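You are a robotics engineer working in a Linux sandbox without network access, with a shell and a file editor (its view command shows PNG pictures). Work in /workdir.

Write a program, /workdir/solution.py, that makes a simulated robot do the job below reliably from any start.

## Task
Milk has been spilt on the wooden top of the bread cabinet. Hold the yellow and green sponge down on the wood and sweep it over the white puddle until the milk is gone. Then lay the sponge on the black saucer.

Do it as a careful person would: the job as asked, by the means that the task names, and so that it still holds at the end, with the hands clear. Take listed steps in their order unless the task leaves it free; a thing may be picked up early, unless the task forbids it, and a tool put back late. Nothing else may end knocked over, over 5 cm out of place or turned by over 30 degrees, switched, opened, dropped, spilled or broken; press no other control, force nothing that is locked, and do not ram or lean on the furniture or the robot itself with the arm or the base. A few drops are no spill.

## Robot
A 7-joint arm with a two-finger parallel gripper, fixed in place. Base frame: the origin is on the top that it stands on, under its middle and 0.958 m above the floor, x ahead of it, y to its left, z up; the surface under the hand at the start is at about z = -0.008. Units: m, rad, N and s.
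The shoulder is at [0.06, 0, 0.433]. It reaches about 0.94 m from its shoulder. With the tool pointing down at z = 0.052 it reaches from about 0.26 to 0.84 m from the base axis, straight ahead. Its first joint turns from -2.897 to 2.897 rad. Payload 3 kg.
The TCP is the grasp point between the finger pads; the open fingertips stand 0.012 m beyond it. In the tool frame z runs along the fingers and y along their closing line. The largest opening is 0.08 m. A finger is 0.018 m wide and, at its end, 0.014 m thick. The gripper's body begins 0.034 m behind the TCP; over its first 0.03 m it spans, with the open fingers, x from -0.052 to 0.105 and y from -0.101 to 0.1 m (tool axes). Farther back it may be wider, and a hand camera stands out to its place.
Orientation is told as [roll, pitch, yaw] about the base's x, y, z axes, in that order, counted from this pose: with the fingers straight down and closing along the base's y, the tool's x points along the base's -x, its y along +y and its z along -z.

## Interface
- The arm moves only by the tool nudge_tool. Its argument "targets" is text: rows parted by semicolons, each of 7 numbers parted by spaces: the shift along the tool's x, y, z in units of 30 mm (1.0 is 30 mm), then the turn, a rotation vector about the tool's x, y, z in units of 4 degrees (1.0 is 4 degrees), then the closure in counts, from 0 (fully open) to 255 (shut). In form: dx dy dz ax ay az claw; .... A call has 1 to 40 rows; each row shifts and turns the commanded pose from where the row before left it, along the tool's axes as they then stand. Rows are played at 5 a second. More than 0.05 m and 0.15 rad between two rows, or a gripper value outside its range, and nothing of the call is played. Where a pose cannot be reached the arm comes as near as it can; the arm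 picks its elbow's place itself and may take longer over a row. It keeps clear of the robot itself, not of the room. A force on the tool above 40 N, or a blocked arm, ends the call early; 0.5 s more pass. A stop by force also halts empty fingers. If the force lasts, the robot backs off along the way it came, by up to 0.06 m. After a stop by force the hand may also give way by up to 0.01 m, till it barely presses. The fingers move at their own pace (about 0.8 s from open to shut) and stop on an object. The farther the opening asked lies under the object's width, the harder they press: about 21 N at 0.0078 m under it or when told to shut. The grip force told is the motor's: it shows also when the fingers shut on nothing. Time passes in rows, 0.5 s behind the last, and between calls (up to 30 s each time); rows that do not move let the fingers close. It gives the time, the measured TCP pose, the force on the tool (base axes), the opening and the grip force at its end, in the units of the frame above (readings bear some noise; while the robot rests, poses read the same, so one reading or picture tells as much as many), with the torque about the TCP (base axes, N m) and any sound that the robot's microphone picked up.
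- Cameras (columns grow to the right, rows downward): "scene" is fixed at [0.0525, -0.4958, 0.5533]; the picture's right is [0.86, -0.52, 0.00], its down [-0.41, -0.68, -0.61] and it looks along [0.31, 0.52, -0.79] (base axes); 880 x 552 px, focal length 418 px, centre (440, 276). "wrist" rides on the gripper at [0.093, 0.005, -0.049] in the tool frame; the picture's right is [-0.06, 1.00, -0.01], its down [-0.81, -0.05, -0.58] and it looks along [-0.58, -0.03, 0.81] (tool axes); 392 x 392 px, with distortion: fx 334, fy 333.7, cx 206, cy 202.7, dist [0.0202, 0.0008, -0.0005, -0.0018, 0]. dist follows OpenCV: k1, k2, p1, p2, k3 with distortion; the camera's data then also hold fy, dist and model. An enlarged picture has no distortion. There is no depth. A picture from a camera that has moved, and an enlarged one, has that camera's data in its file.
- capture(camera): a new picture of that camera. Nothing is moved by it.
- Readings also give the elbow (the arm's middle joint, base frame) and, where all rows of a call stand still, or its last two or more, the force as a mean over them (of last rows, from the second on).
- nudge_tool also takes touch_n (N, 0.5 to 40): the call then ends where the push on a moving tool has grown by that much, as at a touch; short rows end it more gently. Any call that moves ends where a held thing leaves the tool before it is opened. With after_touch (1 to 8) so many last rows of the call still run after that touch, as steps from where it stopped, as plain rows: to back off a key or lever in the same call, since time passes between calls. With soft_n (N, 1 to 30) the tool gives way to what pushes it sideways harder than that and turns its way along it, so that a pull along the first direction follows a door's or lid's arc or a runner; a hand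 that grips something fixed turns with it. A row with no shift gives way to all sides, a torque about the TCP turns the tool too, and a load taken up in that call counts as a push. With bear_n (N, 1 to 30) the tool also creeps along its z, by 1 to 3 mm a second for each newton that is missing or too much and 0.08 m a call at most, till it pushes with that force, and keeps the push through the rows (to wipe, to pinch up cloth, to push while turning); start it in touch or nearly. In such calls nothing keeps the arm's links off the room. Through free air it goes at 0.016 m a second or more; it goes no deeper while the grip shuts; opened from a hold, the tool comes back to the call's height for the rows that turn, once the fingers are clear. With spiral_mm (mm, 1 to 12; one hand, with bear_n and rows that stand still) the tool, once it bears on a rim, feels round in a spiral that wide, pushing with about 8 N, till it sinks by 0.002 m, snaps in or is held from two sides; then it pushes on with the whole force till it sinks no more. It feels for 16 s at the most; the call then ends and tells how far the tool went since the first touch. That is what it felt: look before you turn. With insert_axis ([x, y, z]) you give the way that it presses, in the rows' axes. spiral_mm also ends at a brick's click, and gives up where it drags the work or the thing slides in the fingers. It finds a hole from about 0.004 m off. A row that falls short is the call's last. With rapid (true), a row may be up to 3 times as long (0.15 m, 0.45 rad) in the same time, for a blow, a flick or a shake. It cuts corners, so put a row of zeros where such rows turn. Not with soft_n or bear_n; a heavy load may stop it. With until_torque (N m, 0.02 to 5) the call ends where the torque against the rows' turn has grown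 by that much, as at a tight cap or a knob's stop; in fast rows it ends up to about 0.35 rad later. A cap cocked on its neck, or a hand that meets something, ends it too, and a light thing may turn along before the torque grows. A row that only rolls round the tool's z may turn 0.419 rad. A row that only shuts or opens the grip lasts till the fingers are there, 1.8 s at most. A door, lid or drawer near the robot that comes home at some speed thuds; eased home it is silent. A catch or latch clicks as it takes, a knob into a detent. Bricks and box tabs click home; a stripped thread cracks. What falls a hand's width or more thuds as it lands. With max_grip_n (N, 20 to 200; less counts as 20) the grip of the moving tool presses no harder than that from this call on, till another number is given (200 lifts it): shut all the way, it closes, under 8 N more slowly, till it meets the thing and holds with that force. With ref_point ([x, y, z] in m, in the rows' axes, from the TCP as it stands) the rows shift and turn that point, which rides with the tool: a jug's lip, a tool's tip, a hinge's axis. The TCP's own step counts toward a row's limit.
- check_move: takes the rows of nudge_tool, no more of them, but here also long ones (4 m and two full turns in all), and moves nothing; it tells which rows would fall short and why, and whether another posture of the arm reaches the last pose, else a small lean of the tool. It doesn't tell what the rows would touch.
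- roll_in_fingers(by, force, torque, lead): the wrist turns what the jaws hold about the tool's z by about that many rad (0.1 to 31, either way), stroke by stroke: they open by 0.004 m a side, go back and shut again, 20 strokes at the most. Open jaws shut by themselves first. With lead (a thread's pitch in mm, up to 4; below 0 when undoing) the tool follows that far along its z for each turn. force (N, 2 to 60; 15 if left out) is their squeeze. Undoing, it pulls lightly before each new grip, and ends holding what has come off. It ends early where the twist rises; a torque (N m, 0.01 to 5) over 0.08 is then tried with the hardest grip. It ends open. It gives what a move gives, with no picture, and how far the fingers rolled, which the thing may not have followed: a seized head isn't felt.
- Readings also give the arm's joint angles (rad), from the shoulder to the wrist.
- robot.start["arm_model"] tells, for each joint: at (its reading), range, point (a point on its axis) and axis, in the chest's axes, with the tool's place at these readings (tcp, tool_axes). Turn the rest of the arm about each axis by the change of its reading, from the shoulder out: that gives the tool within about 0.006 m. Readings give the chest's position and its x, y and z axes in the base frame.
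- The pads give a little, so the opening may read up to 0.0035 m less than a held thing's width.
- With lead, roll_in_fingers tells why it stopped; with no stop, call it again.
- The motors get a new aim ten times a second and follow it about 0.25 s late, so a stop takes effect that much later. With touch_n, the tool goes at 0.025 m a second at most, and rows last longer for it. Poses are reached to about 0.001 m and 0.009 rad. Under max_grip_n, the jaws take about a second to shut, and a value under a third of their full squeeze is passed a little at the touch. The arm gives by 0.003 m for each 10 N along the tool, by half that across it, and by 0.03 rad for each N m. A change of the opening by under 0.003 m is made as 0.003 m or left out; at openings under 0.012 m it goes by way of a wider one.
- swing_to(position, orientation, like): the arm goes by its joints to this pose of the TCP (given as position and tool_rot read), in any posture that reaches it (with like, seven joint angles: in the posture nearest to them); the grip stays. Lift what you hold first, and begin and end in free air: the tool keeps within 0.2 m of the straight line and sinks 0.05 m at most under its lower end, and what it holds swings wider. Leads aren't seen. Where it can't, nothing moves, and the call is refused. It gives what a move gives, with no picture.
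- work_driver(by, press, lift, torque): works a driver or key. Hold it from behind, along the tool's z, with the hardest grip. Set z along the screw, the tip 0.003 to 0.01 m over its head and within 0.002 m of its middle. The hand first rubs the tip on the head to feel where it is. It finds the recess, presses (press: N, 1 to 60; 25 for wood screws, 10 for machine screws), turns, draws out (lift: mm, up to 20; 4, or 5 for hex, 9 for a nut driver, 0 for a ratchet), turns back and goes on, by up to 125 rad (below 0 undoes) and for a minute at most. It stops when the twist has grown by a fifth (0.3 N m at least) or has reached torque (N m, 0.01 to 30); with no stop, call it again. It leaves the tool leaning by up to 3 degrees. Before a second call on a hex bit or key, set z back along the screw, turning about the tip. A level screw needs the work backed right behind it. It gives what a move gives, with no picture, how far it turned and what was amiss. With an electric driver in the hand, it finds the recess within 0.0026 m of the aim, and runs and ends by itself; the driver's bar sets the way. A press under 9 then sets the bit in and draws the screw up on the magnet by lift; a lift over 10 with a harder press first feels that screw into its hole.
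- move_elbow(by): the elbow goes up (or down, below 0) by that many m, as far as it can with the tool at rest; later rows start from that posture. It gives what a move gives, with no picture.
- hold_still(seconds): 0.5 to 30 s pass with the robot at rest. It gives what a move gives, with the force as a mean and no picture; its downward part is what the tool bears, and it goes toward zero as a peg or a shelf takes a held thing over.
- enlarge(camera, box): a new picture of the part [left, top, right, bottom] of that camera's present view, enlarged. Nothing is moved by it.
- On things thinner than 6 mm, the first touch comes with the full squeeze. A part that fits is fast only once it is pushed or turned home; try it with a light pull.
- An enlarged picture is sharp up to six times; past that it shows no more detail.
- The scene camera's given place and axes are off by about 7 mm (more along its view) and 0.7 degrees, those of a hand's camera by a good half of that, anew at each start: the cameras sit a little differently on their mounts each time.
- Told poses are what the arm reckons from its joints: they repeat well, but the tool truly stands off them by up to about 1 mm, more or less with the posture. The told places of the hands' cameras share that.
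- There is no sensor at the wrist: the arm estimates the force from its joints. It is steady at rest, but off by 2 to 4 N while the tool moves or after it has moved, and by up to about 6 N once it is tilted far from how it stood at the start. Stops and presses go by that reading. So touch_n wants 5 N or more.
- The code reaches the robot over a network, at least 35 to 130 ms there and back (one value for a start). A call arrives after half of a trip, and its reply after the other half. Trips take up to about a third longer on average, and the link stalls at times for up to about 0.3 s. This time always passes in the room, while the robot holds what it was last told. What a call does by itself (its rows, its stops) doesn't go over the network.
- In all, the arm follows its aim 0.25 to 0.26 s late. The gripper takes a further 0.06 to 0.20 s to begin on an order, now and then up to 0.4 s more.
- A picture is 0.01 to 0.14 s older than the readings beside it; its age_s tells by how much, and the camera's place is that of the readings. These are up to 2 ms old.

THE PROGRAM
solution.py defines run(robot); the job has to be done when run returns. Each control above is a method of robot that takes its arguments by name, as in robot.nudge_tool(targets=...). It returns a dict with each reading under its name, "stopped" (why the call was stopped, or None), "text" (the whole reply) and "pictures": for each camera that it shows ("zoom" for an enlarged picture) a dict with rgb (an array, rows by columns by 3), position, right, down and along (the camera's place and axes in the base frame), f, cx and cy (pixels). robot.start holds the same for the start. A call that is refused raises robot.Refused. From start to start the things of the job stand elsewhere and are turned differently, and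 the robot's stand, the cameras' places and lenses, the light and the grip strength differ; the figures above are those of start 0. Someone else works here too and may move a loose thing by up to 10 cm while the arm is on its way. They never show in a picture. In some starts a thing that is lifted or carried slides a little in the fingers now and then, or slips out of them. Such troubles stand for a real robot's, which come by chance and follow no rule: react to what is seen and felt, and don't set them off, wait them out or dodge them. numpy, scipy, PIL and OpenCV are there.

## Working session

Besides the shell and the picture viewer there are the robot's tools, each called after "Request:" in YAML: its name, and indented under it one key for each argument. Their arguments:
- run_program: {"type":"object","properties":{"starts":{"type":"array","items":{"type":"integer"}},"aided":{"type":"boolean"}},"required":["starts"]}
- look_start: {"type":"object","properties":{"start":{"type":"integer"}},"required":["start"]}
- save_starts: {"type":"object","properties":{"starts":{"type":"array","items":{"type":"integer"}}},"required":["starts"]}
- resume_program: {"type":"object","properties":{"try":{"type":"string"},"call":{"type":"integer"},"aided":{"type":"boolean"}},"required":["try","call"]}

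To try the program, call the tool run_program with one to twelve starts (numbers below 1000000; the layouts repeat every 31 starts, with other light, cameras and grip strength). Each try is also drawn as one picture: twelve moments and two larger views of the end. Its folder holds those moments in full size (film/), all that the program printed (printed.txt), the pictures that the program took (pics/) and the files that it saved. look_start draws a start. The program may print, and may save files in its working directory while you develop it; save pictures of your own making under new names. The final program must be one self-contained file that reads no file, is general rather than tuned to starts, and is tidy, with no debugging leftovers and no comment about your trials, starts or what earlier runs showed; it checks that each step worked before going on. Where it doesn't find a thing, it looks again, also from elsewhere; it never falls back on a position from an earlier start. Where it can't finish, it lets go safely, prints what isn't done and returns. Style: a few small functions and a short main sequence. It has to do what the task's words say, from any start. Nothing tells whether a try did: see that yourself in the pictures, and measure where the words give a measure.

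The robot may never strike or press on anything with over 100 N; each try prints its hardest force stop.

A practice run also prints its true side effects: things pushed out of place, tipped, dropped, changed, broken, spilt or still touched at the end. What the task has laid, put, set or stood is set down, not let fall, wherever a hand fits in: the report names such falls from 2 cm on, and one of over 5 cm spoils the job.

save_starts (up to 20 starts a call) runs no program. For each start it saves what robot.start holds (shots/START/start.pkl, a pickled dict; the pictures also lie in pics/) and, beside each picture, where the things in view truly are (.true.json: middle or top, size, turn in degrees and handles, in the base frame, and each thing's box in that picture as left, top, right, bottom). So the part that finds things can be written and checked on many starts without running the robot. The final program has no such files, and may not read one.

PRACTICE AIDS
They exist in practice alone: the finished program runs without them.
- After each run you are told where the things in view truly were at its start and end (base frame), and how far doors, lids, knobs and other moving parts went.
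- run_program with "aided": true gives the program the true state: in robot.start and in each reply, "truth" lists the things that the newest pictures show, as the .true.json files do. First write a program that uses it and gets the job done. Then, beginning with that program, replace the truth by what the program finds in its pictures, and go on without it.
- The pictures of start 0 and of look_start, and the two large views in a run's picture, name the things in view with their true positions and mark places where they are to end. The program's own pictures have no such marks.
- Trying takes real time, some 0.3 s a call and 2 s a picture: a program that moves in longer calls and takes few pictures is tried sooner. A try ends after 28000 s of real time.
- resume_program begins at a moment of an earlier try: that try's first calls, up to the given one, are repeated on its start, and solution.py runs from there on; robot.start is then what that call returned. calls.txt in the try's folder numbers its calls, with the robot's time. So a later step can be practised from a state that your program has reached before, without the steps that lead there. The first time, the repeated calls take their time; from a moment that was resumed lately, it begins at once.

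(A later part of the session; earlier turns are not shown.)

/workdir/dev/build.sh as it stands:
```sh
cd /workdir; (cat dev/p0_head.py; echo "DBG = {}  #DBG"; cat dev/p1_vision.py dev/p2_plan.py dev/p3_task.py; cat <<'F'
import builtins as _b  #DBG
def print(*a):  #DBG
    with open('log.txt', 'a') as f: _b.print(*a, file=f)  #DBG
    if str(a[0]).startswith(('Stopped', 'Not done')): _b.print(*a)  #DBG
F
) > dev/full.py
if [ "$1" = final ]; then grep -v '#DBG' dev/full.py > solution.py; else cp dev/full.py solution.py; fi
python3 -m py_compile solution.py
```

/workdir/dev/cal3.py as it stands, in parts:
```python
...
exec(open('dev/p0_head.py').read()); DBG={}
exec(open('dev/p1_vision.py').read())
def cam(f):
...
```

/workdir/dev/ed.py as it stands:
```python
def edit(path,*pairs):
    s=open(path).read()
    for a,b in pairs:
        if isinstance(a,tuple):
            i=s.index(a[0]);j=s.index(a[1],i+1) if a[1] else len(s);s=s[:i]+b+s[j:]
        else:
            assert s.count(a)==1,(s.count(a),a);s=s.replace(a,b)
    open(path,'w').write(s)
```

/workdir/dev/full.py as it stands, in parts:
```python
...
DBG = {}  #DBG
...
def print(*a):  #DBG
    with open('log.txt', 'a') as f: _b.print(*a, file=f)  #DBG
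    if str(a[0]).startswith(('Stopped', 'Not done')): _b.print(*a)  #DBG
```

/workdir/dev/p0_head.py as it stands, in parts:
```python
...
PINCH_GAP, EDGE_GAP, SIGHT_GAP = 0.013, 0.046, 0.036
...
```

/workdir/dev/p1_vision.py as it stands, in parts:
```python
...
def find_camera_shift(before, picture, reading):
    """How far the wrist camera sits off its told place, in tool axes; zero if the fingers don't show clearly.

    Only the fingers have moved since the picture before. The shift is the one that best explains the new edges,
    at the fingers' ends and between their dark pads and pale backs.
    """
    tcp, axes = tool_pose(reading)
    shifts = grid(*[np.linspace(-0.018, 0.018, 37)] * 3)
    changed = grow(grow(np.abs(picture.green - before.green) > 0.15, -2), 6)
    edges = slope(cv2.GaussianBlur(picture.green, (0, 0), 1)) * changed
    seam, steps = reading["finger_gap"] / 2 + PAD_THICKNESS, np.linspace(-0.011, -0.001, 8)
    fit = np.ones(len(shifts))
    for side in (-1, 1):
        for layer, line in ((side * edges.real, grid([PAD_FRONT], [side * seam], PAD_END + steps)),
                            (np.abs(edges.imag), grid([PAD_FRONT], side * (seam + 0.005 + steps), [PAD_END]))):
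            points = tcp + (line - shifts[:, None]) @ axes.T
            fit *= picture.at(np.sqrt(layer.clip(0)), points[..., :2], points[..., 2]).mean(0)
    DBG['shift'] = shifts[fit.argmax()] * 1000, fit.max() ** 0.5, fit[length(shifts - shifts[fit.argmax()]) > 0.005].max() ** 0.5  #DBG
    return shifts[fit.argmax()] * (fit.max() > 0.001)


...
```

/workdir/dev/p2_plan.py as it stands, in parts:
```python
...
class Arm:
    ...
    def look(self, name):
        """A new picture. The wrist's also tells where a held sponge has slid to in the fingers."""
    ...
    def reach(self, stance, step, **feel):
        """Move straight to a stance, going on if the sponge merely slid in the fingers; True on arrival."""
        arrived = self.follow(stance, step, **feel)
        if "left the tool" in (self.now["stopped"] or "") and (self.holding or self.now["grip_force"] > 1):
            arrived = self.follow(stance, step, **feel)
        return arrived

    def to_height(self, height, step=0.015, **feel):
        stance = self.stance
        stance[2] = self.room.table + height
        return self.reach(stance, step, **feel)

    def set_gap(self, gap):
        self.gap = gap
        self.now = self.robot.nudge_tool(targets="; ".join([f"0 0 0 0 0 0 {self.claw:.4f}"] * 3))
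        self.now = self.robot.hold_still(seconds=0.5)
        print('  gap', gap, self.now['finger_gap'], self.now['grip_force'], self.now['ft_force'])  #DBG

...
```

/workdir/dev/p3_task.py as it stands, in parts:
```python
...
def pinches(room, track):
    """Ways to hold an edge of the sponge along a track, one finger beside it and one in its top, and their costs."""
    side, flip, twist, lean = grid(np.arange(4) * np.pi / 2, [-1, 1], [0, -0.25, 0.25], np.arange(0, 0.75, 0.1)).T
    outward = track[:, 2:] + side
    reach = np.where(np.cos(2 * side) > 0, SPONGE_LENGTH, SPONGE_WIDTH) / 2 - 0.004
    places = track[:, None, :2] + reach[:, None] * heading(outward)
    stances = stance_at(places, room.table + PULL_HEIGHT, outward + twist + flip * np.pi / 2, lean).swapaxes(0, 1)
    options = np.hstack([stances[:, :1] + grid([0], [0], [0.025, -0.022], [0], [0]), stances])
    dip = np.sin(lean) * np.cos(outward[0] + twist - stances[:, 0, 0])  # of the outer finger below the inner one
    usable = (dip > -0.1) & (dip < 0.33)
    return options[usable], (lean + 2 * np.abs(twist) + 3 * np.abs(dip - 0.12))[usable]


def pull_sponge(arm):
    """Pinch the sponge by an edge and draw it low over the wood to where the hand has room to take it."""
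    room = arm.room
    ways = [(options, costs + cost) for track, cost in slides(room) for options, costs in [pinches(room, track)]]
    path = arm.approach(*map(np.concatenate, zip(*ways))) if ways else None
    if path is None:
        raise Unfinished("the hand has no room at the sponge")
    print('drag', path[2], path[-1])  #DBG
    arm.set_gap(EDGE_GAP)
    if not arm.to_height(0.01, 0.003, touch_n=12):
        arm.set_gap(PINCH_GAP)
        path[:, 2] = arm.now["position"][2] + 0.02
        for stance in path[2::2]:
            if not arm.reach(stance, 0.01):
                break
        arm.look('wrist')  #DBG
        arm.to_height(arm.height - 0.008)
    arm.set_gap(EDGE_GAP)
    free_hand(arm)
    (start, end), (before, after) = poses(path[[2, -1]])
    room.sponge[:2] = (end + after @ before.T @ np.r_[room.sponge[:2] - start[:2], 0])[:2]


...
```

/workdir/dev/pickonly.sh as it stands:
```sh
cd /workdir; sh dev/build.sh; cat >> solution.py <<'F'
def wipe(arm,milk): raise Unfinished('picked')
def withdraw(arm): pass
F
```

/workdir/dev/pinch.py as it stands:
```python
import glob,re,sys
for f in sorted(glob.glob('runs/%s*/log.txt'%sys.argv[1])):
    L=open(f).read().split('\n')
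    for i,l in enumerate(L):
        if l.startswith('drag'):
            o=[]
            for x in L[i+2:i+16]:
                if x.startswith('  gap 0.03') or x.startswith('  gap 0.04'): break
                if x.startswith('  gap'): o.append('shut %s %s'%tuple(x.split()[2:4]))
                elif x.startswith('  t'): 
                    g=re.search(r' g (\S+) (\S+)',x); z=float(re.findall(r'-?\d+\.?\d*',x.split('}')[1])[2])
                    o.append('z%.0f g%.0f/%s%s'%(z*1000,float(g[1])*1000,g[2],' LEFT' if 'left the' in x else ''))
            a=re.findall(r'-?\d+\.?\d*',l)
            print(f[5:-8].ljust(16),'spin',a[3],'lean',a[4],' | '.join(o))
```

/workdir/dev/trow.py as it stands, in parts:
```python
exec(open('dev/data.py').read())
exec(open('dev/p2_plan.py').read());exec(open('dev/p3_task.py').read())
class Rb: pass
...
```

```bash
cd /workdir; sh dev/build.sh; python3 dev/sum.py 048; python3 dev/pinch.py 048; python3 dev/drags.py 048; grep -v "route\|straighten\|wall" runs/048_start195983/log.txt | cut -c1-200 | sed -n 8,80p
```

```text
74 pu sa(0.87) sp NOAP DRAG sp h T14 o2
109 pu sa(0.89) sp NOAP DRAG sp h T11 o3
32551 pu sa(0.93) sp NOAP DRAG sp h h T2 o14
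195983 pu sa(0.88) sp NOAP DRAG sp NOAP DRAG LEFT sp NOAP DRAG sp h h T3 o14
486371 pu sa(0.85) sp NOAP DRAG LEFT sp h! T11 o6
599781 pu sa(0.88) sp NOAP DRAG sp h T12 o5
626775 pu sa(0.84) wall(0.425>0.431,0.011) sp NOAP DRAG LEFT sp h T8 LEFT o1
635861 pu sa(0.90) sp h T12 o13
642925 pu sa(0.90) sp NOAP DRAG sp h T11 o5
700036 pu sa(0.89) wall(0.469>0.482,0.012) sp NOAP DRAG LEFT sp h T10 o7
873503 pu sa(0.89) sp NOAP DRAG LEFT sp h T11 o4
941921 pu sa(0.82) wall(0.422>0.433,0.012) sp NOAP DRAG sp h T8 o-2
048_start109     spin 3.352 lean 0.4 z29 g46/0.4 | shut 0.0148 5.6 | z46 g14/3.7 | z50 g14/4.0 | z48 g14/3.9 | z42 g14/3.4
048_start195983  spin 2.345 lean 0.2 z15 g46/0.8
048_start195983  spin 0.97 lean 0.2 z20 g46/0.6 | shut 0.0144 4.5 | z38 g13/0.0 LEFT | z30 g13/0.3
048_start195983  spin 2.373 lean 0.2 z21 g46/0.1 | shut 0.0146 6.4 | z39 g14/4.7 | z41 g14/4.8 | z41 g14/4.1 | z33 g14/4.5
048_start32551   spin 2.377 lean 0.2 z19 g46/0.7 | shut 0.0151 6.9 | z36 g15/4.5 | z39 g15/5.1 | z39 g15/4.7 | z31 g15/4.9
048_start486371  spin 3.427 lean 0.3 z29 g46/0.1 | shut 0.0136 5.9 | z48 g13/4.1 | z47 g13/4.2 LEFT | z50 g13/4.2 | z49 g13/3.9 | z42 g13/3.3
048_start599781  spin 1.068 lean 0.3 z24 g46/0.7 | shut 0.0146 7.8 | z41 g14/6.4 | z45 g14/6.1 | z45 g14/5.6 | z36 g14/5.8
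048_start626775  spin -1.095 lean 0.1 z25 g46/0.3 | shut 0.013 6.3 | z30 g13/5.9 LEFT | z45 g13/4.9 | z45 g13/4.7 | z46 g13/5.3 | z38 g13/4.8
048_start642925  spin 2.927 lean 0.4 z30 g46/0.6 | shut 0.0143 5.3 | z47 g14/3.5 | z50 g14/3.2 | z50 g14/3.9 | z42 g14/2.9
048_start700036  spin 0.557 lean 0.3 z26 g46/0.9 | shut 0.0139 6.4 | z46 g13/4.7 LEFT | z48 g14/4.2 | z48 g14/3.8 | z48 g14/3.9 | z40 g14/3.6
048_start74      spin 3.417 lean 0.3 z29 g46/0.8 | shut 0.015 5.6 | z48 g14/3.6 | z49 g14/4.2 | z50 g14/3.9 | z43 g14/3.4
048_start873503  spin 3.356 lean 0.4 z28 g46/0.2 | shut 0.0137 6.5 | z46 g13/4.6 LEFT | z48 g13/4.7 | z49 g13/4.6 | z48 g13/4.8 | z40 g13/4.1
048_start941921  spin -1.094 lean 0.1 z24 g46/0.2 | shut 0.0141 6.4 | z42 g13/4.3 | z44 g13/4.2 | z43 g13/4.6 | z36 g13/4.2
048_start109  lean 0.40 spin  3.35 twist -0.00 | way-az  0.06 way-long  1.42 | plan 80 turn  0.00 | got  76 side   2 turn  0.07 w [0.06]| z 29 7.3 Fxy 0.5 Fz -2.4
048_start195983 lean 0.20 spin  2.35 twist -0.00 | way-az -1.38 way-long  0.98 | plan 46 turn -1.20 | got  13 side   3 turn -0.01 w [0.06]| z 15 11.0 Fxy 2.1 Fz -0.6
048_start195983 lean 0.20 spin  0.97 twist -1.57 | way-az  1.43 way-long  0.46 | plan 23 turn  0.90 | got   1 side  16 turn  0.02 w [0.06]| z 20 8.3 Fxy 3.1 Fz -1.0
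048_start195983 lean 0.20 spin  2.37 twist  0.00 | way-az -1.36 way-long  0.98 | plan 46 turn -1.20 | got  11 side  -2 turn -1.18 w [0.06]| z 21 9.5 Fxy 1.4 Fz -0.3
048_start32551 lean 0.20 spin  2.38 twist -0.00 | way-az -1.36 way-long  0.97 | plan 46 turn -1.20 | got  13 side  -0 turn -1.22 w [0.06]| z 19 10.0 Fxy 2.6 Fz -0.6
048_start486371 lean 0.30 spin  3.43 twist -0.25 | way-az  1.36 way-long -0.74 | plan 110 turn -0.00 | got 116 side  -3 turn -0.07 w [0.06]| z 29 7.8 Fxy 1.9 Fz -1.4
048_start599781 lean 0.30 spin  1.07 twist -0.00 | way-az -0.95 way-long -0.45 | plan 80 turn  0.00 | got  79 side   1 turn  0.06 w [0.06]| z 24 4.7 Fxy 1.8 Fz -2.9
048_start626775 lean 0.10 spin -1.09 twist  0.00 | way-az  0.40 way-long -0.07 | plan 30 turn -0.00 | got  38 side   4 turn  0.06 w [0.06]| z 25 8.0 Fxy 3.5 Fz 2.4
048_start642925 lean 0.40 spin  2.93 twist -0.00 | way-az -0.36 way-long  1.42 | plan 81 turn  0.00 | got  76 side  -3 turn -0.04 w [0.06]| z 30 7.3 Fxy 0.4 Fz -1.1
048_start700036 lean 0.30 spin  0.56 twist -1.57 | way-az -1.00 way-long -1.55 | plan 30 turn  0.00 | got  36 side   1 turn  0.01 w [0.06]| z 26 10.0 Fxy 1.5 Fz -0.3
048_start74   lean 0.30 spin  3.42 twist -0.25 | way-az  1.36 way-long -0.74 | plan 110 turn  0.00 | got 112 side   2 turn -0.01 w [0.06]| z 29 10.0 Fxy 3.5 Fz -0.6
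048_start873503 lean 0.40 spin  3.36 twist -0.00 | way-az  0.06 way-long  1.42 | plan 80 turn  0.00 | got  78 side   2 turn  0.09 w [0.06]| z 28 10.3 Fxy 1.6 Fz 1.9
048_start941921 lean 0.10 spin -1.09 twist  0.00 | way-az  0.41 way-long -0.07 | plan 30 turn  0.00 | got  28 side   3 turn -0.03 w [0.06]| z 24 7.7 Fxy 0.8 Fz -3.0
  t21 18 {} [ 0.742  0.329  0.182 -1.23   0.103] F [-2.0, 1.0, -0.2] g 0.08 0.1 q [ 0.1  0.   0.7  2.9 -0.   0.4  1.3]  []
locate saucer [0.356 0.168] -> [0.354 0.178] [0.881 0.354 0.178 0.881 1.    0.816]
  t23 4 {} [ 0.96   0.277  0.109 -1.373  0.138] F [-2.1, -0.4, 1.2] g 0.08 0.1 q [ 0.5  0.3  0.2  2.9 -0.8  0.1  1.9]  []
locate sponge [0.229 0.205] -> [0.226 0.21  1.783 0.06 ] 
   no approach 54 0
  t29 8 {} [ 0.873  0.268  0.093 -0.49   0.27 ] F [-1.3, -1.0, -0.6] g 0.08 0.1 q [ 0.7  0.3  0.1  2.9 -0.3  0.2  0.7]  []
  t32 8 {} [0.812 0.263 0.08  0.382 0.379] F [-2.6, 0.5, 0.6] g 0.08 0.0 q [ 0.6  0.4  0.1  2.8 -0.2  0.3 -0.2]  []
  t35 10 {} [0.9   0.293 0.08  1.352 0.288] F [-2.1, 0.1, -0.9] g 0.08 0.0 q [ 0.5  0.4  0.3  2.7 -0.6  0.3 -0.9]  []
  t39 10 {} [1.007 0.295 0.07  2.348 0.198] F [-1.5, 1.1, 2.1] g 0.08 0.0 q [ 0.8  0.5  0.1  2.8 -0.4  0.1 -2. ]  []
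drag [1.008 0.295 0.045 2.345 0.2  ] [0.859 0.307 0.045 1.294 0.2  ]
  gap 0.046 0.0461 0.0 [-0.6, 1.7, 2.0]
  t46 20 {'touch_n': 12} [1.008 0.296 0.015 2.348 0.205] F [-3.2, -0.4, 11.0] g 0.0462 0.8 q [ 1.   0.7 -0.1  2.7 -0.5 -0.  -2. ]  []
  gap 0.046 0.0462 1.1 [-3.0, -0.1, 11.2]
  t50 5 {} [1.007 0.295 0.071 2.35  0.198] F [-2.1, 0.3, -0.6] g 0.0461 0.0 q [ 0.8  0.5  0.1  2.8 -0.5  0.1 -2. ]  []
  gap 0.08 0.08 0.1 [-2.1, 0.3, -0.4]
  t56 5 {} [0.835 0.298 0.109 2.802 0.045] F [-0.6, 1.1, 0.9] g 0.08 0.0 q [ 0.8  0.3 -0.   2.9 -0.2 -0.  -2.7]  []
locate sponge [0.227 0.209] -> [0.239 0.208 1.777 0.06 ] 
   no approach 15 0
  t60 9 {} [0.82  0.297 0.09  1.905 0.122] F [-4.3, -1.1, 0.7] g 0.08 0.1 q [ 0.9  0.4  0.   2.9  0.2  0.  -2. ]  []
  t62 9 {} [0.807 0.296 0.069 0.97  0.203] F [-0.1, -0.5, -0.6] g 0.08 0.0 q [ 1.   0.5 -0.1  2.8  0.6  0.1 -1.4]  []
drag [0.807 0.296 0.045 0.97  0.2  ] [0.882 0.3   0.045 1.795 0.2  ]
  gap 0.046 0.0461 0.2 [-2.8, -0.6, -1.0]
  t70 20 {'touch_n': 12} [0.808 0.296 0.02  0.966 0.207] F [-1.5, -0.8, 8.3] g 0.0462 0.6 q [ 0.9  0.7  0.   2.7  0.6  0.  -1.5] stopped in row 20: the force on the tool changed by as much as was aske
  gap 0.013 0.0144 4.5 [-3.6, -2.1, 9.3]
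  t74 3 {} [0.805 0.296 0.038 0.976 0.197] F [-2.6, -1.7, -1.0] g 0.0126 0.0 q [ 1.   0.6  0.   2.7  0.6  0.  -1.5] stopped in row 3: the held thing left the tool; the commanded pose is now the measur
  t75 1 {} [0.806 0.297 0.03  0.979 0.197] F [-1.3, 0.1, 2.5] g 0.0126 0.3 q [ 0.9  0.6  0.   2.7  0.6  0.  -1.5]  []
  gap 0.046 0.0458 0.1 [-0.7, -0.9, 0.8]
  t79 4 {} [0.805 0.296 0.075 0.977 0.196] F [-2.0, -0.8, -0.1] g 0.0458 0.1 q [ 1.1  0.4 -0.1  2.8  0.6  0.1 -1.4]  []
  gap 0.08 0.0797 0.0 [-2.0, -0.7, -0.3]
  t84 2 {} [0.806 0.28  0.117 0.971 0.307] F [-0.9, 0.7, 0.1] g 0.0797 0.1 q [ 0.8  0.2  0.   2.8 -0.   0.4 -1. ]  []
locate sponge [0.239 0.208] -> [0.226 0.199 1.793 0.06 ] 
   no approach 48 0
  t88 7 {} [0.897 0.284 0.094 1.655 0.256] F [-1.4, 0.5, 1.0] g 0.0797 0.0 q [ 0.7  0.3  0.1  2.8 -0.3  0.2 -1.5]  []
  t91 8 {} [0.991 0.286 0.069 2.38  0.195] F [-1.0, 0.6, -0.9] g 0.0797 0.3 q [ 0.9  0.5  0.   2.8 -0.3  0.1 -2.2]  []
drag [0.991 0.286 0.045 2.373 0.2  ] [0.839 0.299 0.045 1.325 0.2  ]
  gap 0.046 0.0458 0.1 [-0.9, 0.7, -0.8]
  t98 20 {'touch_n': 12} [0.99  0.285 0.021 2.38  0.2  ] F [-2.7, 1.9, 9.5] g 0.0458 0.1 q [ 1.   0.7 -0.1  2.7 -0.3 -0.1 -2.1] stopped in row 20: the force on the tool changed by as much as was asked
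  gap 0.013 0.0146 6.4 [-2.0, -1.4, 10.5]
  t102 3 {} [0.993 0.286 0.039 2.368 0.194] F [-0.2, -1.4, -0.3] g 0.0141 4.7 q [ 0.9  0.6 -0.   2.8 -0.3 -0.  -2.1]  []
  t107 19 {} [0.92  0.299 0.041 1.843 0.202] F [-0.7, 1.1, 0.1] g 0.0141 4.8 q [ 0.9  0.6 -0.   2.7 -0.1  0.  -1.8]  []
  t111 19 {} [0.839 0.299 0.041 1.327 0.2  ] F [-0.9, 0.4, 0.8] g 0.0141 4.1 q [ 0.9  0.6  0.   2.7  0.1  0.  -1.4]  []
  t112 1 {} [0.839 0.299 0.033 1.326 0.201] F [-0.2, 0.3, 1.2] g 0.0141 4.5 q [ 0.9  0.6  0.   2.7  0.1  0.  -1.4]  []
  gap 0.046 0.0461 0.1 [-0.5, 0.2, 0.9]
  t116 3 {} [0.84  0.298 0.075 1.327 0.198] F [-1.4, -1.2, 0.3] g 0.0461 0.1 q [ 0.9  0.4 -0.   2.8  0.2  0.1 -1.5]  []
  gap 0.08 0.08 0.1 [-1.5, -1.1, 0.3]
  t120 2 {} [0.804 0.262 0.102 1.387 0.2  ] F [-0.1, -2.1, -0.5] g 0.08 0.0 q [ 0.9  0.3 -0.   2.9  0.2  0.1 -1.5]  []
locate sponge [0.226 0.199] -> [0.236 0.193 0.612 0.06 ] 
  t122 7 {} [0.814 0.264 0.081 2.14  0.104] F [-3.2, -0.1, -0.3] g 0.08 0.0 q [ 0.8  0.4 -0.1  2.9 -0.2 -0.1 -2. ]  []
  t124 8 {} [0.825 0.267 0.06  2.93  0.004] F [-1.0, -1.1, 1.7] g 0.08 0.1 q [ 1.   0.6 -0.3  2.9 -0.4 -0.4 -2.6]  []
hover [0.239 0.202 0.618 0.06 ]
  t127 1 {} [ 0.841  0.276  0.061  2.921 -0.005] F [-2.2, -0.1, 0.5] g 0.08 0.0 q [ 0.9  0.6 -0.   2.9 -0.  -0.3 -2.9]  []
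hover [0.239 0.203 0.617 0.06 ]
  t129 7 {'touch_n': 9} [ 0.841  0.277  0.033  2.92  -0.005] F [-1.5, -1.6, 1.2] g 0.08 0.1 q [ 0.9  0.7 -0.   2.9 -0.1 -0.4 -2.9]  []
  t138 61 {'touch_n': 9} [ 0.842  0.276  0.003  2.919 -0.003] F [-2.0, -0.8, 2.5] g 0.0798 0.1 q [ 0.9  0.8 -0.   2.8 -0.1 -0.5 -2.9]  []
  t139 61 {'touch_n': 9} [ 0.842  0.276  0.003  2.919 -0.003] F [-1.5, -1.4, 0.0] g 0.08 0.0 q [ 0.9  0.8 -0.   2.8 -0.1 -0.5 -2.9] stopped in row 4: the force on the tool changed by as much as was as
touch 0.0027 [0.21, -0.24, 0.16]
  t140 1 {} [ 0.841  0.276  0.014  2.92  -0.005] F [-1.1, -0.3, 1.3] g 0.08 0.0 q [ 0.9  0.8 -0.   2.8 -0.1 -0.5 -2.9]  []
  gap 0.034 0.0365 8.7 [-1.0, -0.7, 2.0]
  t144 3 {} [0.842 0.276 0.05  2.919 0.   ] F [-1.4, -0.7, 0.2] g 0.0363 8.4 q [ 0.9  0.6 -0.   2.9 -0.1 -0.4 -2.9]  []
   held 0.013722266031193274
overhang 0.013722266031193274 -0.06048515031562933
Stopped: picked.
Not done: wiping up the milk and laying the sponge on the saucer.
```

```bash
cd /workdir; python3 - <<'E'
import sys; sys.path.insert(0,'dev')
from ed import edit
edit('dev/p3_task.py',
('''    if not arm.to_height(0.01, 0.003, touch_n=12):
        arm.set_gap(PINCH_GAP)
        path[:, 2] = arm.now["position"][2] + 0.02
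        for stance in path[2::2]:
            if not arm.reach(stance, 0.01):
                break
        arm.look('wrist')  #DBG
        arm.to_height(arm.height - 0.008)
''','''    arm.to_height(0.008, 0.003, touch_n=12)
    arm.set_gap(PINCH_GAP)
    path[:, 2] = arm.now["position"][2] + 0.02
    for stance in path[2::2]:
        if not arm.reach(stance, 0.01):
            break
    arm.look('wrist')  #DBG
    arm.to_height(arm.height - 0.008)
'''),
('SPONGE_WIDTH) / 2 - 0.004','SPONGE_WIDTH) / 2 - 0.007'))
edit('dev/p1_vision.py',('fit.max() > 0.001)','fit.max() > 0.002)'))
E
sh dev/pickonly.sh; python3 -c "
import random
random.seed(77)
print([random.randrange(3000,32000)*31+k for k in (1,1,17,17,16,16,12,12,24,25)])"
```

```text
[904736, 349712, 424066, 293432, 337296, 289184, 928555, 209882, 389942, 576780]
```

Request:
run_program:
  starts: [195983,626775,904736,349712,424066,293432,337296,289184,928555,209882,599781,700036]

```text
start 195983: the program ran to its end; ended at 89 s after 57 calls; force stops 0; side effects: sponge is still touched; picture: runs/049_start195983/film.png
truly, at the start (base frame, m): sponge middle [0.231, 0.205, 0.006]; saucer middle [0.361, 0.172, 0.001], turned 168.0 degrees
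truly, at the end (base frame, m): sponge middle [0.229, 0.196, 0.04]; saucer middle [0.361, 0.172, 0.001], turned 168.0 degrees
Stopped: picked.
Not done: wiping up the milk and laying the sponge on the saucer.

start 626775: the program ran to its end; ended at 72 s after 54 calls; force stops 0; side effects: sponge is still touched; picture: runs/049_start626775/film.png
truly, at the start (base frame, m): sponge middle [0.015, -0.216, 0.01]; saucer middle [0.223, 0.153, 0.005], turned -55.0 degrees
truly, at the end (base frame, m): sponge middle [0.027, -0.245, 0.043]; saucer middle [0.223, 0.153, 0.005], turned -55.0 degrees
Stopped: picked.
Not done: wiping up the milk and laying the sponge on the saucer.

start 904736: the program ran to its end; ended at 84 s after 55 calls; force stops 0; side effects: sponge is still touched; picture: runs/049_start904736/film.png
truly, at the start (base frame, m): sponge middle [0.231, 0.205, 0.006]; saucer middle [0.361, 0.172, 0.001], turned 168.0 degrees
truly, at the end (base frame, m): sponge middle [0.234, 0.199, 0.041]; saucer middle [0.361, 0.172, 0.001], turned 168.0 degrees
Stopped: picked.
Not done: wiping up the milk and laying the sponge on the saucer.

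start 349712: the program ran to its end; ended at 83 s after 57 calls; force stops 0; side effects: sponge is still touched; picture: runs/049_start349712/film.png
truly, at the start (base frame, m): sponge middle [0.231, 0.205, 0.006]; saucer middle [0.361, 0.172, 0.001], turned 168.0 degrees
truly, at the end (base frame, m): sponge middle [0.233, 0.202, 0.041]; saucer middle [0.361, 0.172, 0.001], turned 168.0 degrees
Stopped: picked.
Not done: wiping up the milk and laying the sponge on the saucer.

start 424066: the program ran to its end; ended at 75 s after 54 calls; force stops 0; side effects: sponge is still touched; picture: runs/049_start424066/film.png
truly, at the start (base frame, m): sponge middle [0.015, -0.216, 0.01]; saucer middle [0.223, 0.153, 0.005], turned -55.0 degrees; bread roll middle [0.594, -0.5, 0.021]; roll basket middle [0.654, -0.5, 0.029], turned 0.0 degrees
truly, at the end (base frame, m): sponge middle [0.024, -0.248, 0.045]; saucer middle [0.223, 0.153, 0.005], turned -55.0 degrees; utensil drawer middle [0.02, -0.085, -0.194], slid to 0.0 (shut 0.0, open 0.34)
truly, parts that move: utensil drawer slides from 0 (shut) to 340 (open) mm: 0 at the start, 0 to 0 on the way, 0 at the end
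Stopped: picked.
Not done: wiping up the milk and laying the sponge on the saucer.

start 293432: the program ran to its end; ended at 71 s after 53 calls; force stops 0; side effects: sponge is still touched; picture: runs/049_start293432/film.png
truly, at the start (base frame, m): sponge middle [0.015, -0.216, 0.01]; saucer middle [0.223, 0.153, 0.005], turned -55.0 degrees
truly, at the end (base frame, m): sponge middle [0.025, -0.238, 0.045]; saucer middle [0.223, 0.153, 0.005], turned -55.0 degrees; utensil drawer middle [0.02, -0.085, -0.194], slid to 0.0 (shut 0.0, open 0.34)
truly, parts that move: utensil drawer slides from 0 (shut) to 340 (open) mm: 0 at the start, 0 to 0 on the way, 0 at the end
Stopped: picked.
Not done: wiping up the milk and laying the sponge on the saucer.

start 337296: the program ran to its end; ended at 68 s after 49 calls; force stops 0; side effects: sponge is still touched; picture: runs/049_start337296/film.png
truly, at the start (base frame, m): sponge middle [0.037, -0.191, 0.015]; saucer middle [0.304, -0.111, 0.009], turned 56.0 degrees
truly, at the end (base frame, m): sponge middle [0.021, -0.268, 0.047]; saucer middle [0.304, -0.111, 0.009], turned 56.0 degrees
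Stopped: picked.
Not done: wiping up the milk and laying the sponge on the saucer.

start 289184: the program ran to its end; ended at 72 s after 51 calls; force stops 0; side effects: sponge is still touched; picture: runs/049_start289184/film.png
truly, at the start (base frame, m): sponge middle [0.037, -0.191, 0.015]; saucer middle [0.304, -0.111, 0.009], turned 56.0 degrees
truly, at the end (base frame, m): sponge middle [0.01, -0.266, 0.048]; saucer middle [0.304, -0.111, 0.009], turned 56.0 degrees
Stopped: picked.
Not done: wiping up the milk and laying the sponge on the saucer.

start 928555: the program ran to its end; ended at 75 s after 52 calls; force stops 0; side effects: sponge is still touched; picture: runs/049_start928555/film.png
truly, at the start (base frame, m): sponge middle [0.022, -0.195, 0.015]; saucer middle [0.44, 0.009, 0.01], turned 16.0 degrees
truly, at the end (base frame, m): sponge middle [0.119, -0.258, 0.049]; saucer middle [0.44, 0.009, 0.01], turned 16.0 degrees; utensil drawer middle [0.056, -0.079, -0.189], slid to 0.0 (shut 0.0, open 0.34)
truly, parts that move: utensil drawer slides from 0 (shut) to 340 (open) mm: 0 at the start, 0 to 0 on the way, 0 at the end
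Stopped: picked.
Not done: wiping up the milk and laying the sponge on the saucer.

start 209882: the program ran to its end; ended at 74 s after 51 calls; force stops 0; side effects: sponge is still touched; picture: runs/049_start209882/film.png
truly, at the start (base frame, m): sponge middle [0.022, -0.195, 0.015]; saucer middle [0.44, 0.009, 0.01], turned 16.0 degrees; bread roll middle [0.619, -0.41, 0.026]; roll basket middle [0.602, -0.468, 0.034], turned -106.0 degrees; bread roll middle [0.587, -0.52, 0.026]
truly, at the end (base frame, m): sponge middle [0.119, -0.264, 0.048]; saucer middle [0.44, 0.009, 0.01], turned 16.0 degrees; utensil drawer middle [0.056, -0.079, -0.189], slid to 0.0 (shut 0.0, open 0.34)
truly, parts that move: utensil drawer slides from 0 (shut) to 340 (open) mm: 0 at the start, 0 to 0 on the way, 0 at the end
Stopped: picked.
Not done: wiping up the milk and laying the sponge on the saucer.

start 599781: the program ran to its end; ended at 62 s after 47 calls; force stops 0; side effects: sponge is still touched; picture: runs/049_start599781/film.png
truly, at the start (base frame, m): sponge middle [0.207, -0.12, 0.015]; saucer middle [0.385, -0.163, 0.009], turned 72.0 degrees
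truly, at the end (base frame, m): sponge middle [0.192, -0.196, 0.048]; saucer middle [0.385, -0.163, 0.009], turned 72.0 degrees
Stopped: picked.
Not done: wiping up the milk and laying the sponge on the saucer.

start 700036: the program ran to its end; ended at 59 s after 49 calls; force stops 0; side effects: sponge is still touched; picture: runs/049_start700036/film.png
truly, at the start (base frame, m): sponge middle [0.008, 0.294, 0.013]; saucer middle [0.358, 0.262, 0.008], turned 171.0 degrees
truly, at the end (base frame, m): sponge middle [0.036, 0.314, 0.046]; saucer middle [0.358, 0.262, 0.008], turned 171.0 degrees; utensil drawer middle [0.107, 0.011, -0.191], slid to 0.0 (shut 0.0, open 0.34)
truly, parts that move: utensil drawer slides from 0 (shut) to 340 (open) mm: 0 at the start, 0 to 0 on the way, 0 at the end
Stopped: picked.
Not done: wiping up the milk and laying the sponge on the saucer.
```

```bash
cd /workdir; sh dev/build.sh; python3 dev/sum.py 049; python3 dev/pinch.py 049; python3 dev/drags.py 049; grep shift runs/049*/log.txt
```

```text
195983 pu sa(0.89) sp NOAP DRAG sp h h T4 o3
209882 pu sa(0.90) sp NOAP DRAG sp h! T12 o3
289184 pu sa(0.83) sp NOAP DRAG LEFT sp h T11 LEFT o5
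293432 pu sa(0.87) wall(0.420>0.430,0.011) sp NOAP DRAG sp h T7 o-1
337296 pu sa(0.92) sp NOAP DRAG sp h T11 o4
349712 pu sa(0.90) sp NOAP DRAG sp h h T3 o11
424066 pu sa(0.87) wall(0.418>0.434,0.011) sp NOAP DRAG sp h T6 o4
599781 pu sa(0.88) sp NOAP DRAG sp h T12 o5
626775 pu sa(0.84) wall(0.425>0.431,0.011) sp NOAP DRAG LEFT sp h T8 o1
700036 pu sa(0.89) wall(0.469>0.482,0.012) sp NOAP DRAG sp h T9 o4
904736 pu sa(0.89) sp NOAP DRAG sp h h T3 o14
928555 pu sa(0.86) sp NOAP DRAG sp h T11 o4
049_start195983  spin 2.353 lean 0.2 z19 g46/0.6 | shut 0.0147 6.1 | z37 g14/4.2 | z39 g14/3.9 | z38 g14/4.7 | z31 g14/4.3
049_start209882  spin 3.41 lean 0.3 z28 g46/0.1 | shut 0.0144 7.0 | z44 g14/5.5 | z49 g14/4.9 | z48 g14/4.6 | z41 g14/4.3
049_start289184  spin 2.944 lean 0.4 z29 g46/0.4 | shut 0.0133 5.3 | z49 g13/3.6 LEFT | z51 g13/3.4 | z51 g13/4.0 | z52 g13/4.4 | z44 g13/3.9
049_start293432  spin -1.094 lean 0.1 z24 g46/0.4 | shut 0.0151 6.8 | z41 g15/4.9 | z44 g15/4.9 | z44 g15/4.6 | z36 g14/4.2
049_start337296  spin 3.341 lean 0.4 z29 g46/0.1 | shut 0.0144 6.2 | z47 g14/3.9 | z50 g14/4.0 | z50 g14/4.0 | z41 g14/4.0
049_start349712  spin 2.366 lean 0.2 z18 g46/0.7 | shut 0.0151 6.8 | z35 g14/4.9 | z40 g14/5.1 | z40 g14/4.7 | z32 g14/4.8
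049_start424066  spin -1.093 lean 0.1 z25 g46/0.3 | shut 0.014 5.3 | z44 g14/4.3 | z45 g14/4.5 | z46 g14/3.8 | z38 g14/3.9
049_start599781  spin 1.062 lean 0.3 z24 g46/0.7 | shut 0.0149 8.1 | z42 g14/6.3 | z45 g14/6.0 | z45 g14/5.5 | z37 g14/5.5
049_start626775  spin -1.09 lean 0.1 z25 g46/0.6 | shut 0.0133 6.6 | z43 g13/4.6 LEFT | z46 g13/4.9 | z46 g13/5.5 | z45 g13/4.9 | z38 g13/4.4
049_start700036  spin 0.563 lean 0.3 z24 g46/1.5 | shut 0.0143 7.3 | z45 g14/5.9 | z47 g14/5.1 | z47 g14/5.8 | z40 g14/4.8
049_start904736  spin 2.382 lean 0.2 z19 g46/0.6 | shut 0.015 6.9 | z36 g14/5.2 | z40 g14/5.3 | z40 g14/5.0 | z32 g14/4.7
049_start928555  spin 3.414 lean 0.3 z30 g46/0.3 | shut 0.014 6.9 | z48 g14/5.0 | z49 g14/4.4 | z50 g14/5.1 | z42 g14/4.4
049_start195983 lean 0.20 spin  2.35 twist  0.00 | way-az -1.38 way-long  0.98 | plan 43 turn -1.20 | got  14 side -14 turn -0.83 w [0.06]| z 19 8.9 Fxy 1.5 Fz 1.8
049_start209882 lean 0.30 spin  3.41 twist -0.25 | way-az  1.35 way-long -0.74 | plan 110 turn  0.00 | got 117 side  -7 turn -0.04 w [0.06]| z 28 11.2 Fxy 2.0 Fz -0.5
049_start289184 lean 0.40 spin  2.94 twist  0.00 | way-az -0.35 way-long  1.42 | plan 80 turn  0.00 | got  79 side  -6 turn -0.08 w [0.06]| z 29 9.1 Fxy 0.7 Fz -0.2
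049_start293432 lean 0.10 spin -1.09 twist  0.00 | way-az  0.42 way-long -0.05 | plan 29 turn -0.00 | got  26 side   4 turn -0.10 w [0.06]| z 24 7.4 Fxy 1.7 Fz -2.4
049_start337296 lean 0.40 spin  3.34 twist -0.00 | way-az  0.05 way-long  1.42 | plan 80 turn  0.00 | got  78 side   6 turn  0.06 w [0.06]| z 29 8.6 Fxy 1.6 Fz -0.7
049_start349712 lean 0.20 spin  2.37 twist  0.00 | way-az -1.38 way-long  0.96 | plan 43 turn -1.20 | got   8 side  -2 turn -1.23 w [0.06]| z 18 9.2 Fxy 1.8 Fz 0.1
049_start424066 lean 0.10 spin -1.09 twist  0.00 | way-az  0.41 way-long -0.07 | plan 30 turn -0.00 | got  35 side   1 turn  0.03 w [0.06]| z 25 7.5 Fxy 1.1 Fz -0.8
049_start599781 lean 0.30 spin  1.06 twist -0.00 | way-az -0.96 way-long -0.45 | plan 80 turn  0.00 | got  76 side  -1 turn  0.07 w [0.06]| z 24 5.4 Fxy 1.3 Fz -3.1
049_start626775 lean 0.10 spin -1.09 twist  0.00 | way-az  0.41 way-long -0.07 | plan 30 turn -0.00 | got  35 side   2 turn  0.03 w [0.06]| z 25 8.7 Fxy 1.1 Fz -2.4
049_start700036 lean 0.30 spin  0.56 twist -1.57 | way-az -0.98 way-long -1.54 | plan 30 turn  0.00 | got  35 side  -2 turn  0.05 w [0.06]| z 24 11.0 Fxy 0.7 Fz 0.1
049_start904736 lean 0.20 spin  2.38 twist -0.00 | way-az -1.36 way-long  0.97 | plan 43 turn -1.20 | got  13 side  -0 turn -1.21 w [0.06]| z 19 9.6 Fxy 1.3 Fz -0.6
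049_start928555 lean 0.30 spin  3.41 twist -0.25 | way-az  1.36 way-long -0.73 | plan 110 turn -0.00 | got 116 side  -2 turn -0.07 w [0.06]| z 30 9.5 Fxy 2.2 Fz -0.6
runs/049_start195983/log.txt:shift [-1.  2. -1.] 0.14561002509778675 0.06335345834450683
runs/049_start209882/log.txt:shift [7. 2. 3.] 0.08383718163257321 0.03404033349379012
runs/049_start289184/log.txt:shift [-5.  2.  3.] 0.19260656355939934 0.07474643628079401
runs/049_start293432/log.txt:shift [-2. -4. -4.] 0.13238532045630355 0.05854943081672238
runs/049_start337296/log.txt:shift [-1. -1.  4.] 0.16647942252344497 0.05105306692353182
runs/049_start349712/log.txt:shift [ 6. -2. -2.] 0.19221727158715293 0.05262395050868785
runs/049_start424066/log.txt:shift [-3. -2. -1.] 0.15357233645917956 0.07018751898401433
runs/049_start599781/log.txt:shift [ 0. -1. -7.] 0.1424460368249179 0.05936998894658685
runs/049_start626775/log.txt:shift [ 7.  0. -1.] 0.09185632126527198 0.04246165548816949
runs/049_start700036/log.txt:shift [ 0. -3.  2.] 0.14862147192372735 0.07576069953384904
runs/049_start904736/log.txt:shift [-2.  3. -6.] 0.1818160263072993 0.05367784654006842
runs/049_start928555/log.txt:shift [ 7. -1. -4.] 0.1709581171911357 0.04126014794653274
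```

```bash
cd /workdir; sh dev/build.sh; python3 -c "
import random,os
random.seed(4242)
used={int(d.split('start')[1]) for d in os.listdir('runs') if 'start' in d and d.split('start')[1].isdigit()}|{int(d) for d in os.listdir('shots')}
L=[random.randrange(3000,32000)*31+k for k in list(range(31))+[0,2,17,16,29]]
assert not used&set(L)
for i in range(0,36,12): print(L[i:i+12])"
```

```text
[969060, 515252, 226829, 121895, 719328, 489433, 477933, 419065, 372442, 280838, 616693, 594436]
[117316, 919535, 569577, 252882, 251302, 675879, 868204, 775546, 576961, 214789, 120395, 221797]
[606787, 237330, 275678, 435236, 216129, 267156, 822150, 334459, 970271, 792439, 671662, 771929]
```

Request:
run_program:
  starts: [969060,515252,226829,121895,719328,489433,477933,419065,372442,280838,616693,594436]

```text
start 969060: the program ran to its end; ended at 122 s after 72 calls; force stops 0; side effects: none; picture: runs/050_start969060/film.png
truly, at the start (base frame, m): sponge middle [0.051, -0.249, 0.008]; saucer middle [0.265, -0.03, 0.003], turned -98.0 degrees
truly, at the end (base frame, m): sponge middle [0.262, -0.032, 0.019]; saucer middle [0.265, -0.03, 0.003], turned -98.0 degrees
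truly, parts that move: utensil drawer slides from 0 (shut) to 340 (open) mm: 35.5 at the start, 35.5 to 35.5 on the way, 35.5 at the end

start 515252: the program ran to its end; ended at 171 s after 95 calls; force stops 0; side effects: none; picture: runs/050_start515252/film.png
truly, at the start (base frame, m): sponge middle [0.231, 0.205, 0.006]; saucer middle [0.361, 0.172, 0.001], turned 168.0 degrees
truly, at the end (base frame, m): sponge middle [0.364, 0.172, 0.018]; saucer middle [0.361, 0.172, 0.001], turned 168.0 degrees

start 226829: the program ran to its end; ended at 124 s after 73 calls; force stops 0; side effects: none; picture: runs/050_start226829/film.png
truly, at the start (base frame, m): sponge middle [0.044, 0.294, 0.009]; saucer middle [0.304, 0.137, 0.004], turned -20.0 degrees; bread roll middle [0.517, -0.352, 0.02]; roll basket middle [0.555, -0.398, 0.028], turned -50.0 degrees; bread roll middle [0.591, -0.44, 0.02]
truly, at the end (base frame, m): sponge middle [0.302, 0.135, 0.02]; saucer middle [0.304, 0.137, 0.004], turned -20.0 degrees

start 121895: the program ran to its end; ended at 109 s after 68 calls; force stops 0; side effects: none; picture: runs/050_start121895/film.png
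truly, at the start (base frame, m): sponge middle [0.261, 0.113, 0.012]; saucer middle [0.213, 0.273, 0.006], turned 150.0 degrees
truly, at the end (base frame, m): sponge middle [0.214, 0.27, 0.023]; saucer middle [0.213, 0.273, 0.006], turned 150.0 degrees

start 719328: the program ran to its end; ended at 102 s after 67 calls; force stops 0; side effects: none; picture: runs/050_start719328/film.png
truly, at the start (base frame, m): sponge middle [0.333, -0.013, 0.009]; saucer middle [0.322, 0.281, 0.004], turned -64.0 degrees
truly, at the end (base frame, m): sponge middle [0.322, 0.278, 0.02]; saucer middle [0.322, 0.281, 0.004], turned -64.0 degrees
truly, parts that move: utensil drawer slides from 0 (shut) to 340 (open) mm: 0 at the start, 0 to 0 on the way, 0 at the end; order pad drawer slides from 0 (shut) to 340 (open) mm: 0 at the start, 0 to 0 on the way, 0 at the end

start 489433: the program ran to its end; ended at 121 s after 83 calls; force stops 0; side effects: none; picture: runs/050_start489433/film.png
truly, at the start (base frame, m): sponge middle [0.299, 0.112, 0.011]; saucer middle [0.225, 0.492, 0.005], turned 152.0 degrees
truly, at the end (base frame, m): sponge middle [0.226, 0.495, 0.022]; saucer middle [0.225, 0.492, 0.005], turned 152.0 degrees
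truly, parts that move: utensil drawer slides from 0 (shut) to 340 (open) mm: 0 at the start, 0 to 0 on the way, 0 at the end; order pad drawer slides from 0 (shut) to 340 (open) mm: 0 at the start, 0 to 0 on the way, 0 at the end

start 477933: the program ran to its end; ended at 98 s after 64 calls; force stops 0; side effects: none; picture: runs/050_start477933/film.png
truly, at the start (base frame, m): sponge middle [0.255, -0.147, 0.011]; saucer middle [0.468, -0.13, 0.006], turned -161.0 degrees
truly, at the end (base frame, m): sponge middle [0.471, -0.13, 0.022]; saucer middle [0.468, -0.13, 0.006], turned -161.0 degrees
truly, parts that move: utensil drawer slides from 0 (shut) to 340 (open) mm: 51 at the start, 51 to 51 on the way, 51 at the end

start 419065: the program ran to its end; ended at 93 s after 62 calls; force stops 0; side effects: none; picture: runs/050_start419065/film.png
truly, at the start (base frame, m): sponge middle [0.308, 0.024, 0.013]; saucer middle [0.502, 0.344, 0.008], turned -63.0 degrees
truly, at the end (base frame, m): sponge middle [0.504, 0.345, 0.024]; saucer middle [0.502, 0.344, 0.008], turned -63.0 degrees; bread roll middle [0.827, 0.427, 0.025]
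truly, parts that move: utensil drawer slides from 0 (shut) to 340 (open) mm: 52.3 at the start, 52.3 to 52.3 on the way, 52.3 at the end; order pad drawer slides from 0 (shut) to 340 (open) mm: 0 at the start, 0 to 0 on the way, 0 at the end

start 372442: the program ran to its end; ended at 117 s after 74 calls; force stops 0; side effects: none; picture: runs/050_start372442/film.png
truly, at the start (base frame, m): sponge middle [0.28, 0.054, 0.007]; saucer middle [0.145, 0.316, 0.002], turned 131.0 degrees; bread roll middle [0.631, 0.194, 0.019]
truly, at the end (base frame, m): sponge middle [0.144, 0.313, 0.018]; saucer middle [0.145, 0.316, 0.002], turned 131.0 degrees
truly, parts that move: utensil drawer slides from 0 (shut) to 340 (open) mm: 0 at the start, 0 to 0 on the way, 0 at the end; order pad drawer slides from 0 (shut) to 340 (open) mm: 0 at the start, 0 to 0 on the way, 0 at the end

start 280838: the program ran to its end; ended at 107 s after 70 calls; force stops 0; side effects: none; picture: runs/050_start280838/film.png
truly, at the start (base frame, m): sponge middle [0.224, -0.213, 0.016]; saucer middle [0.637, -0.128, 0.01], turned -34.0 degrees
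truly, at the end (base frame, m): sponge middle [0.636, -0.126, 0.028]; saucer middle [0.637, -0.128, 0.01], turned -34.0 degrees
truly, parts that move: utensil drawer slides from 0 (shut) to 340 (open) mm: 49.9 at the start, 49.9 to 49.9 on the way, 49.9 at the end; order pad drawer slides from 0 (shut) to 340 (open) mm: 0 at the start, 0 to 0 on the way, 0 at the end

start 616693: the program ran to its end; ended at 101 s after 63 calls; force stops 0; side effects: none; picture: runs/050_start616693/film.png
truly, at the start (base frame, m): sponge middle [0.261, -0.133, 0.015]; saucer middle [0.334, 0.21, 0.01], turned -3.0 degrees
truly, at the end (base frame, m): sponge middle [0.332, 0.212, 0.026]; saucer middle [0.334, 0.21, 0.01], turned -3.0 degrees
truly, parts that move: utensil drawer slides from 0 (shut) to 340 (open) mm: 38.7 at the start, 38.7 to 38.7 on the way, 38.7 at the end

start 594436: the program ran to its end; ended at 105 s after 67 calls; force stops 0; side effects: none; picture: runs/050_start594436/film.png
truly, at the start (base frame, m): sponge middle [0.201, 0.348, 0.016]; saucer middle [0.486, 0.319, 0.011], turned -32.0 degrees
truly, at the end (base frame, m): sponge middle [0.484, 0.317, 0.027]; saucer middle [0.486, 0.319, 0.011], turned -32.0 degrees
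truly, parts that move: utensil drawer slides from 0 (shut) to 340 (open) mm: 0 at the start, 0 to 0 on the way, 0 at the end; order pad drawer slides from 0 (shut) to 340 (open) mm: 0 at the start, 0 to 0 on the way, 0 at the end
```

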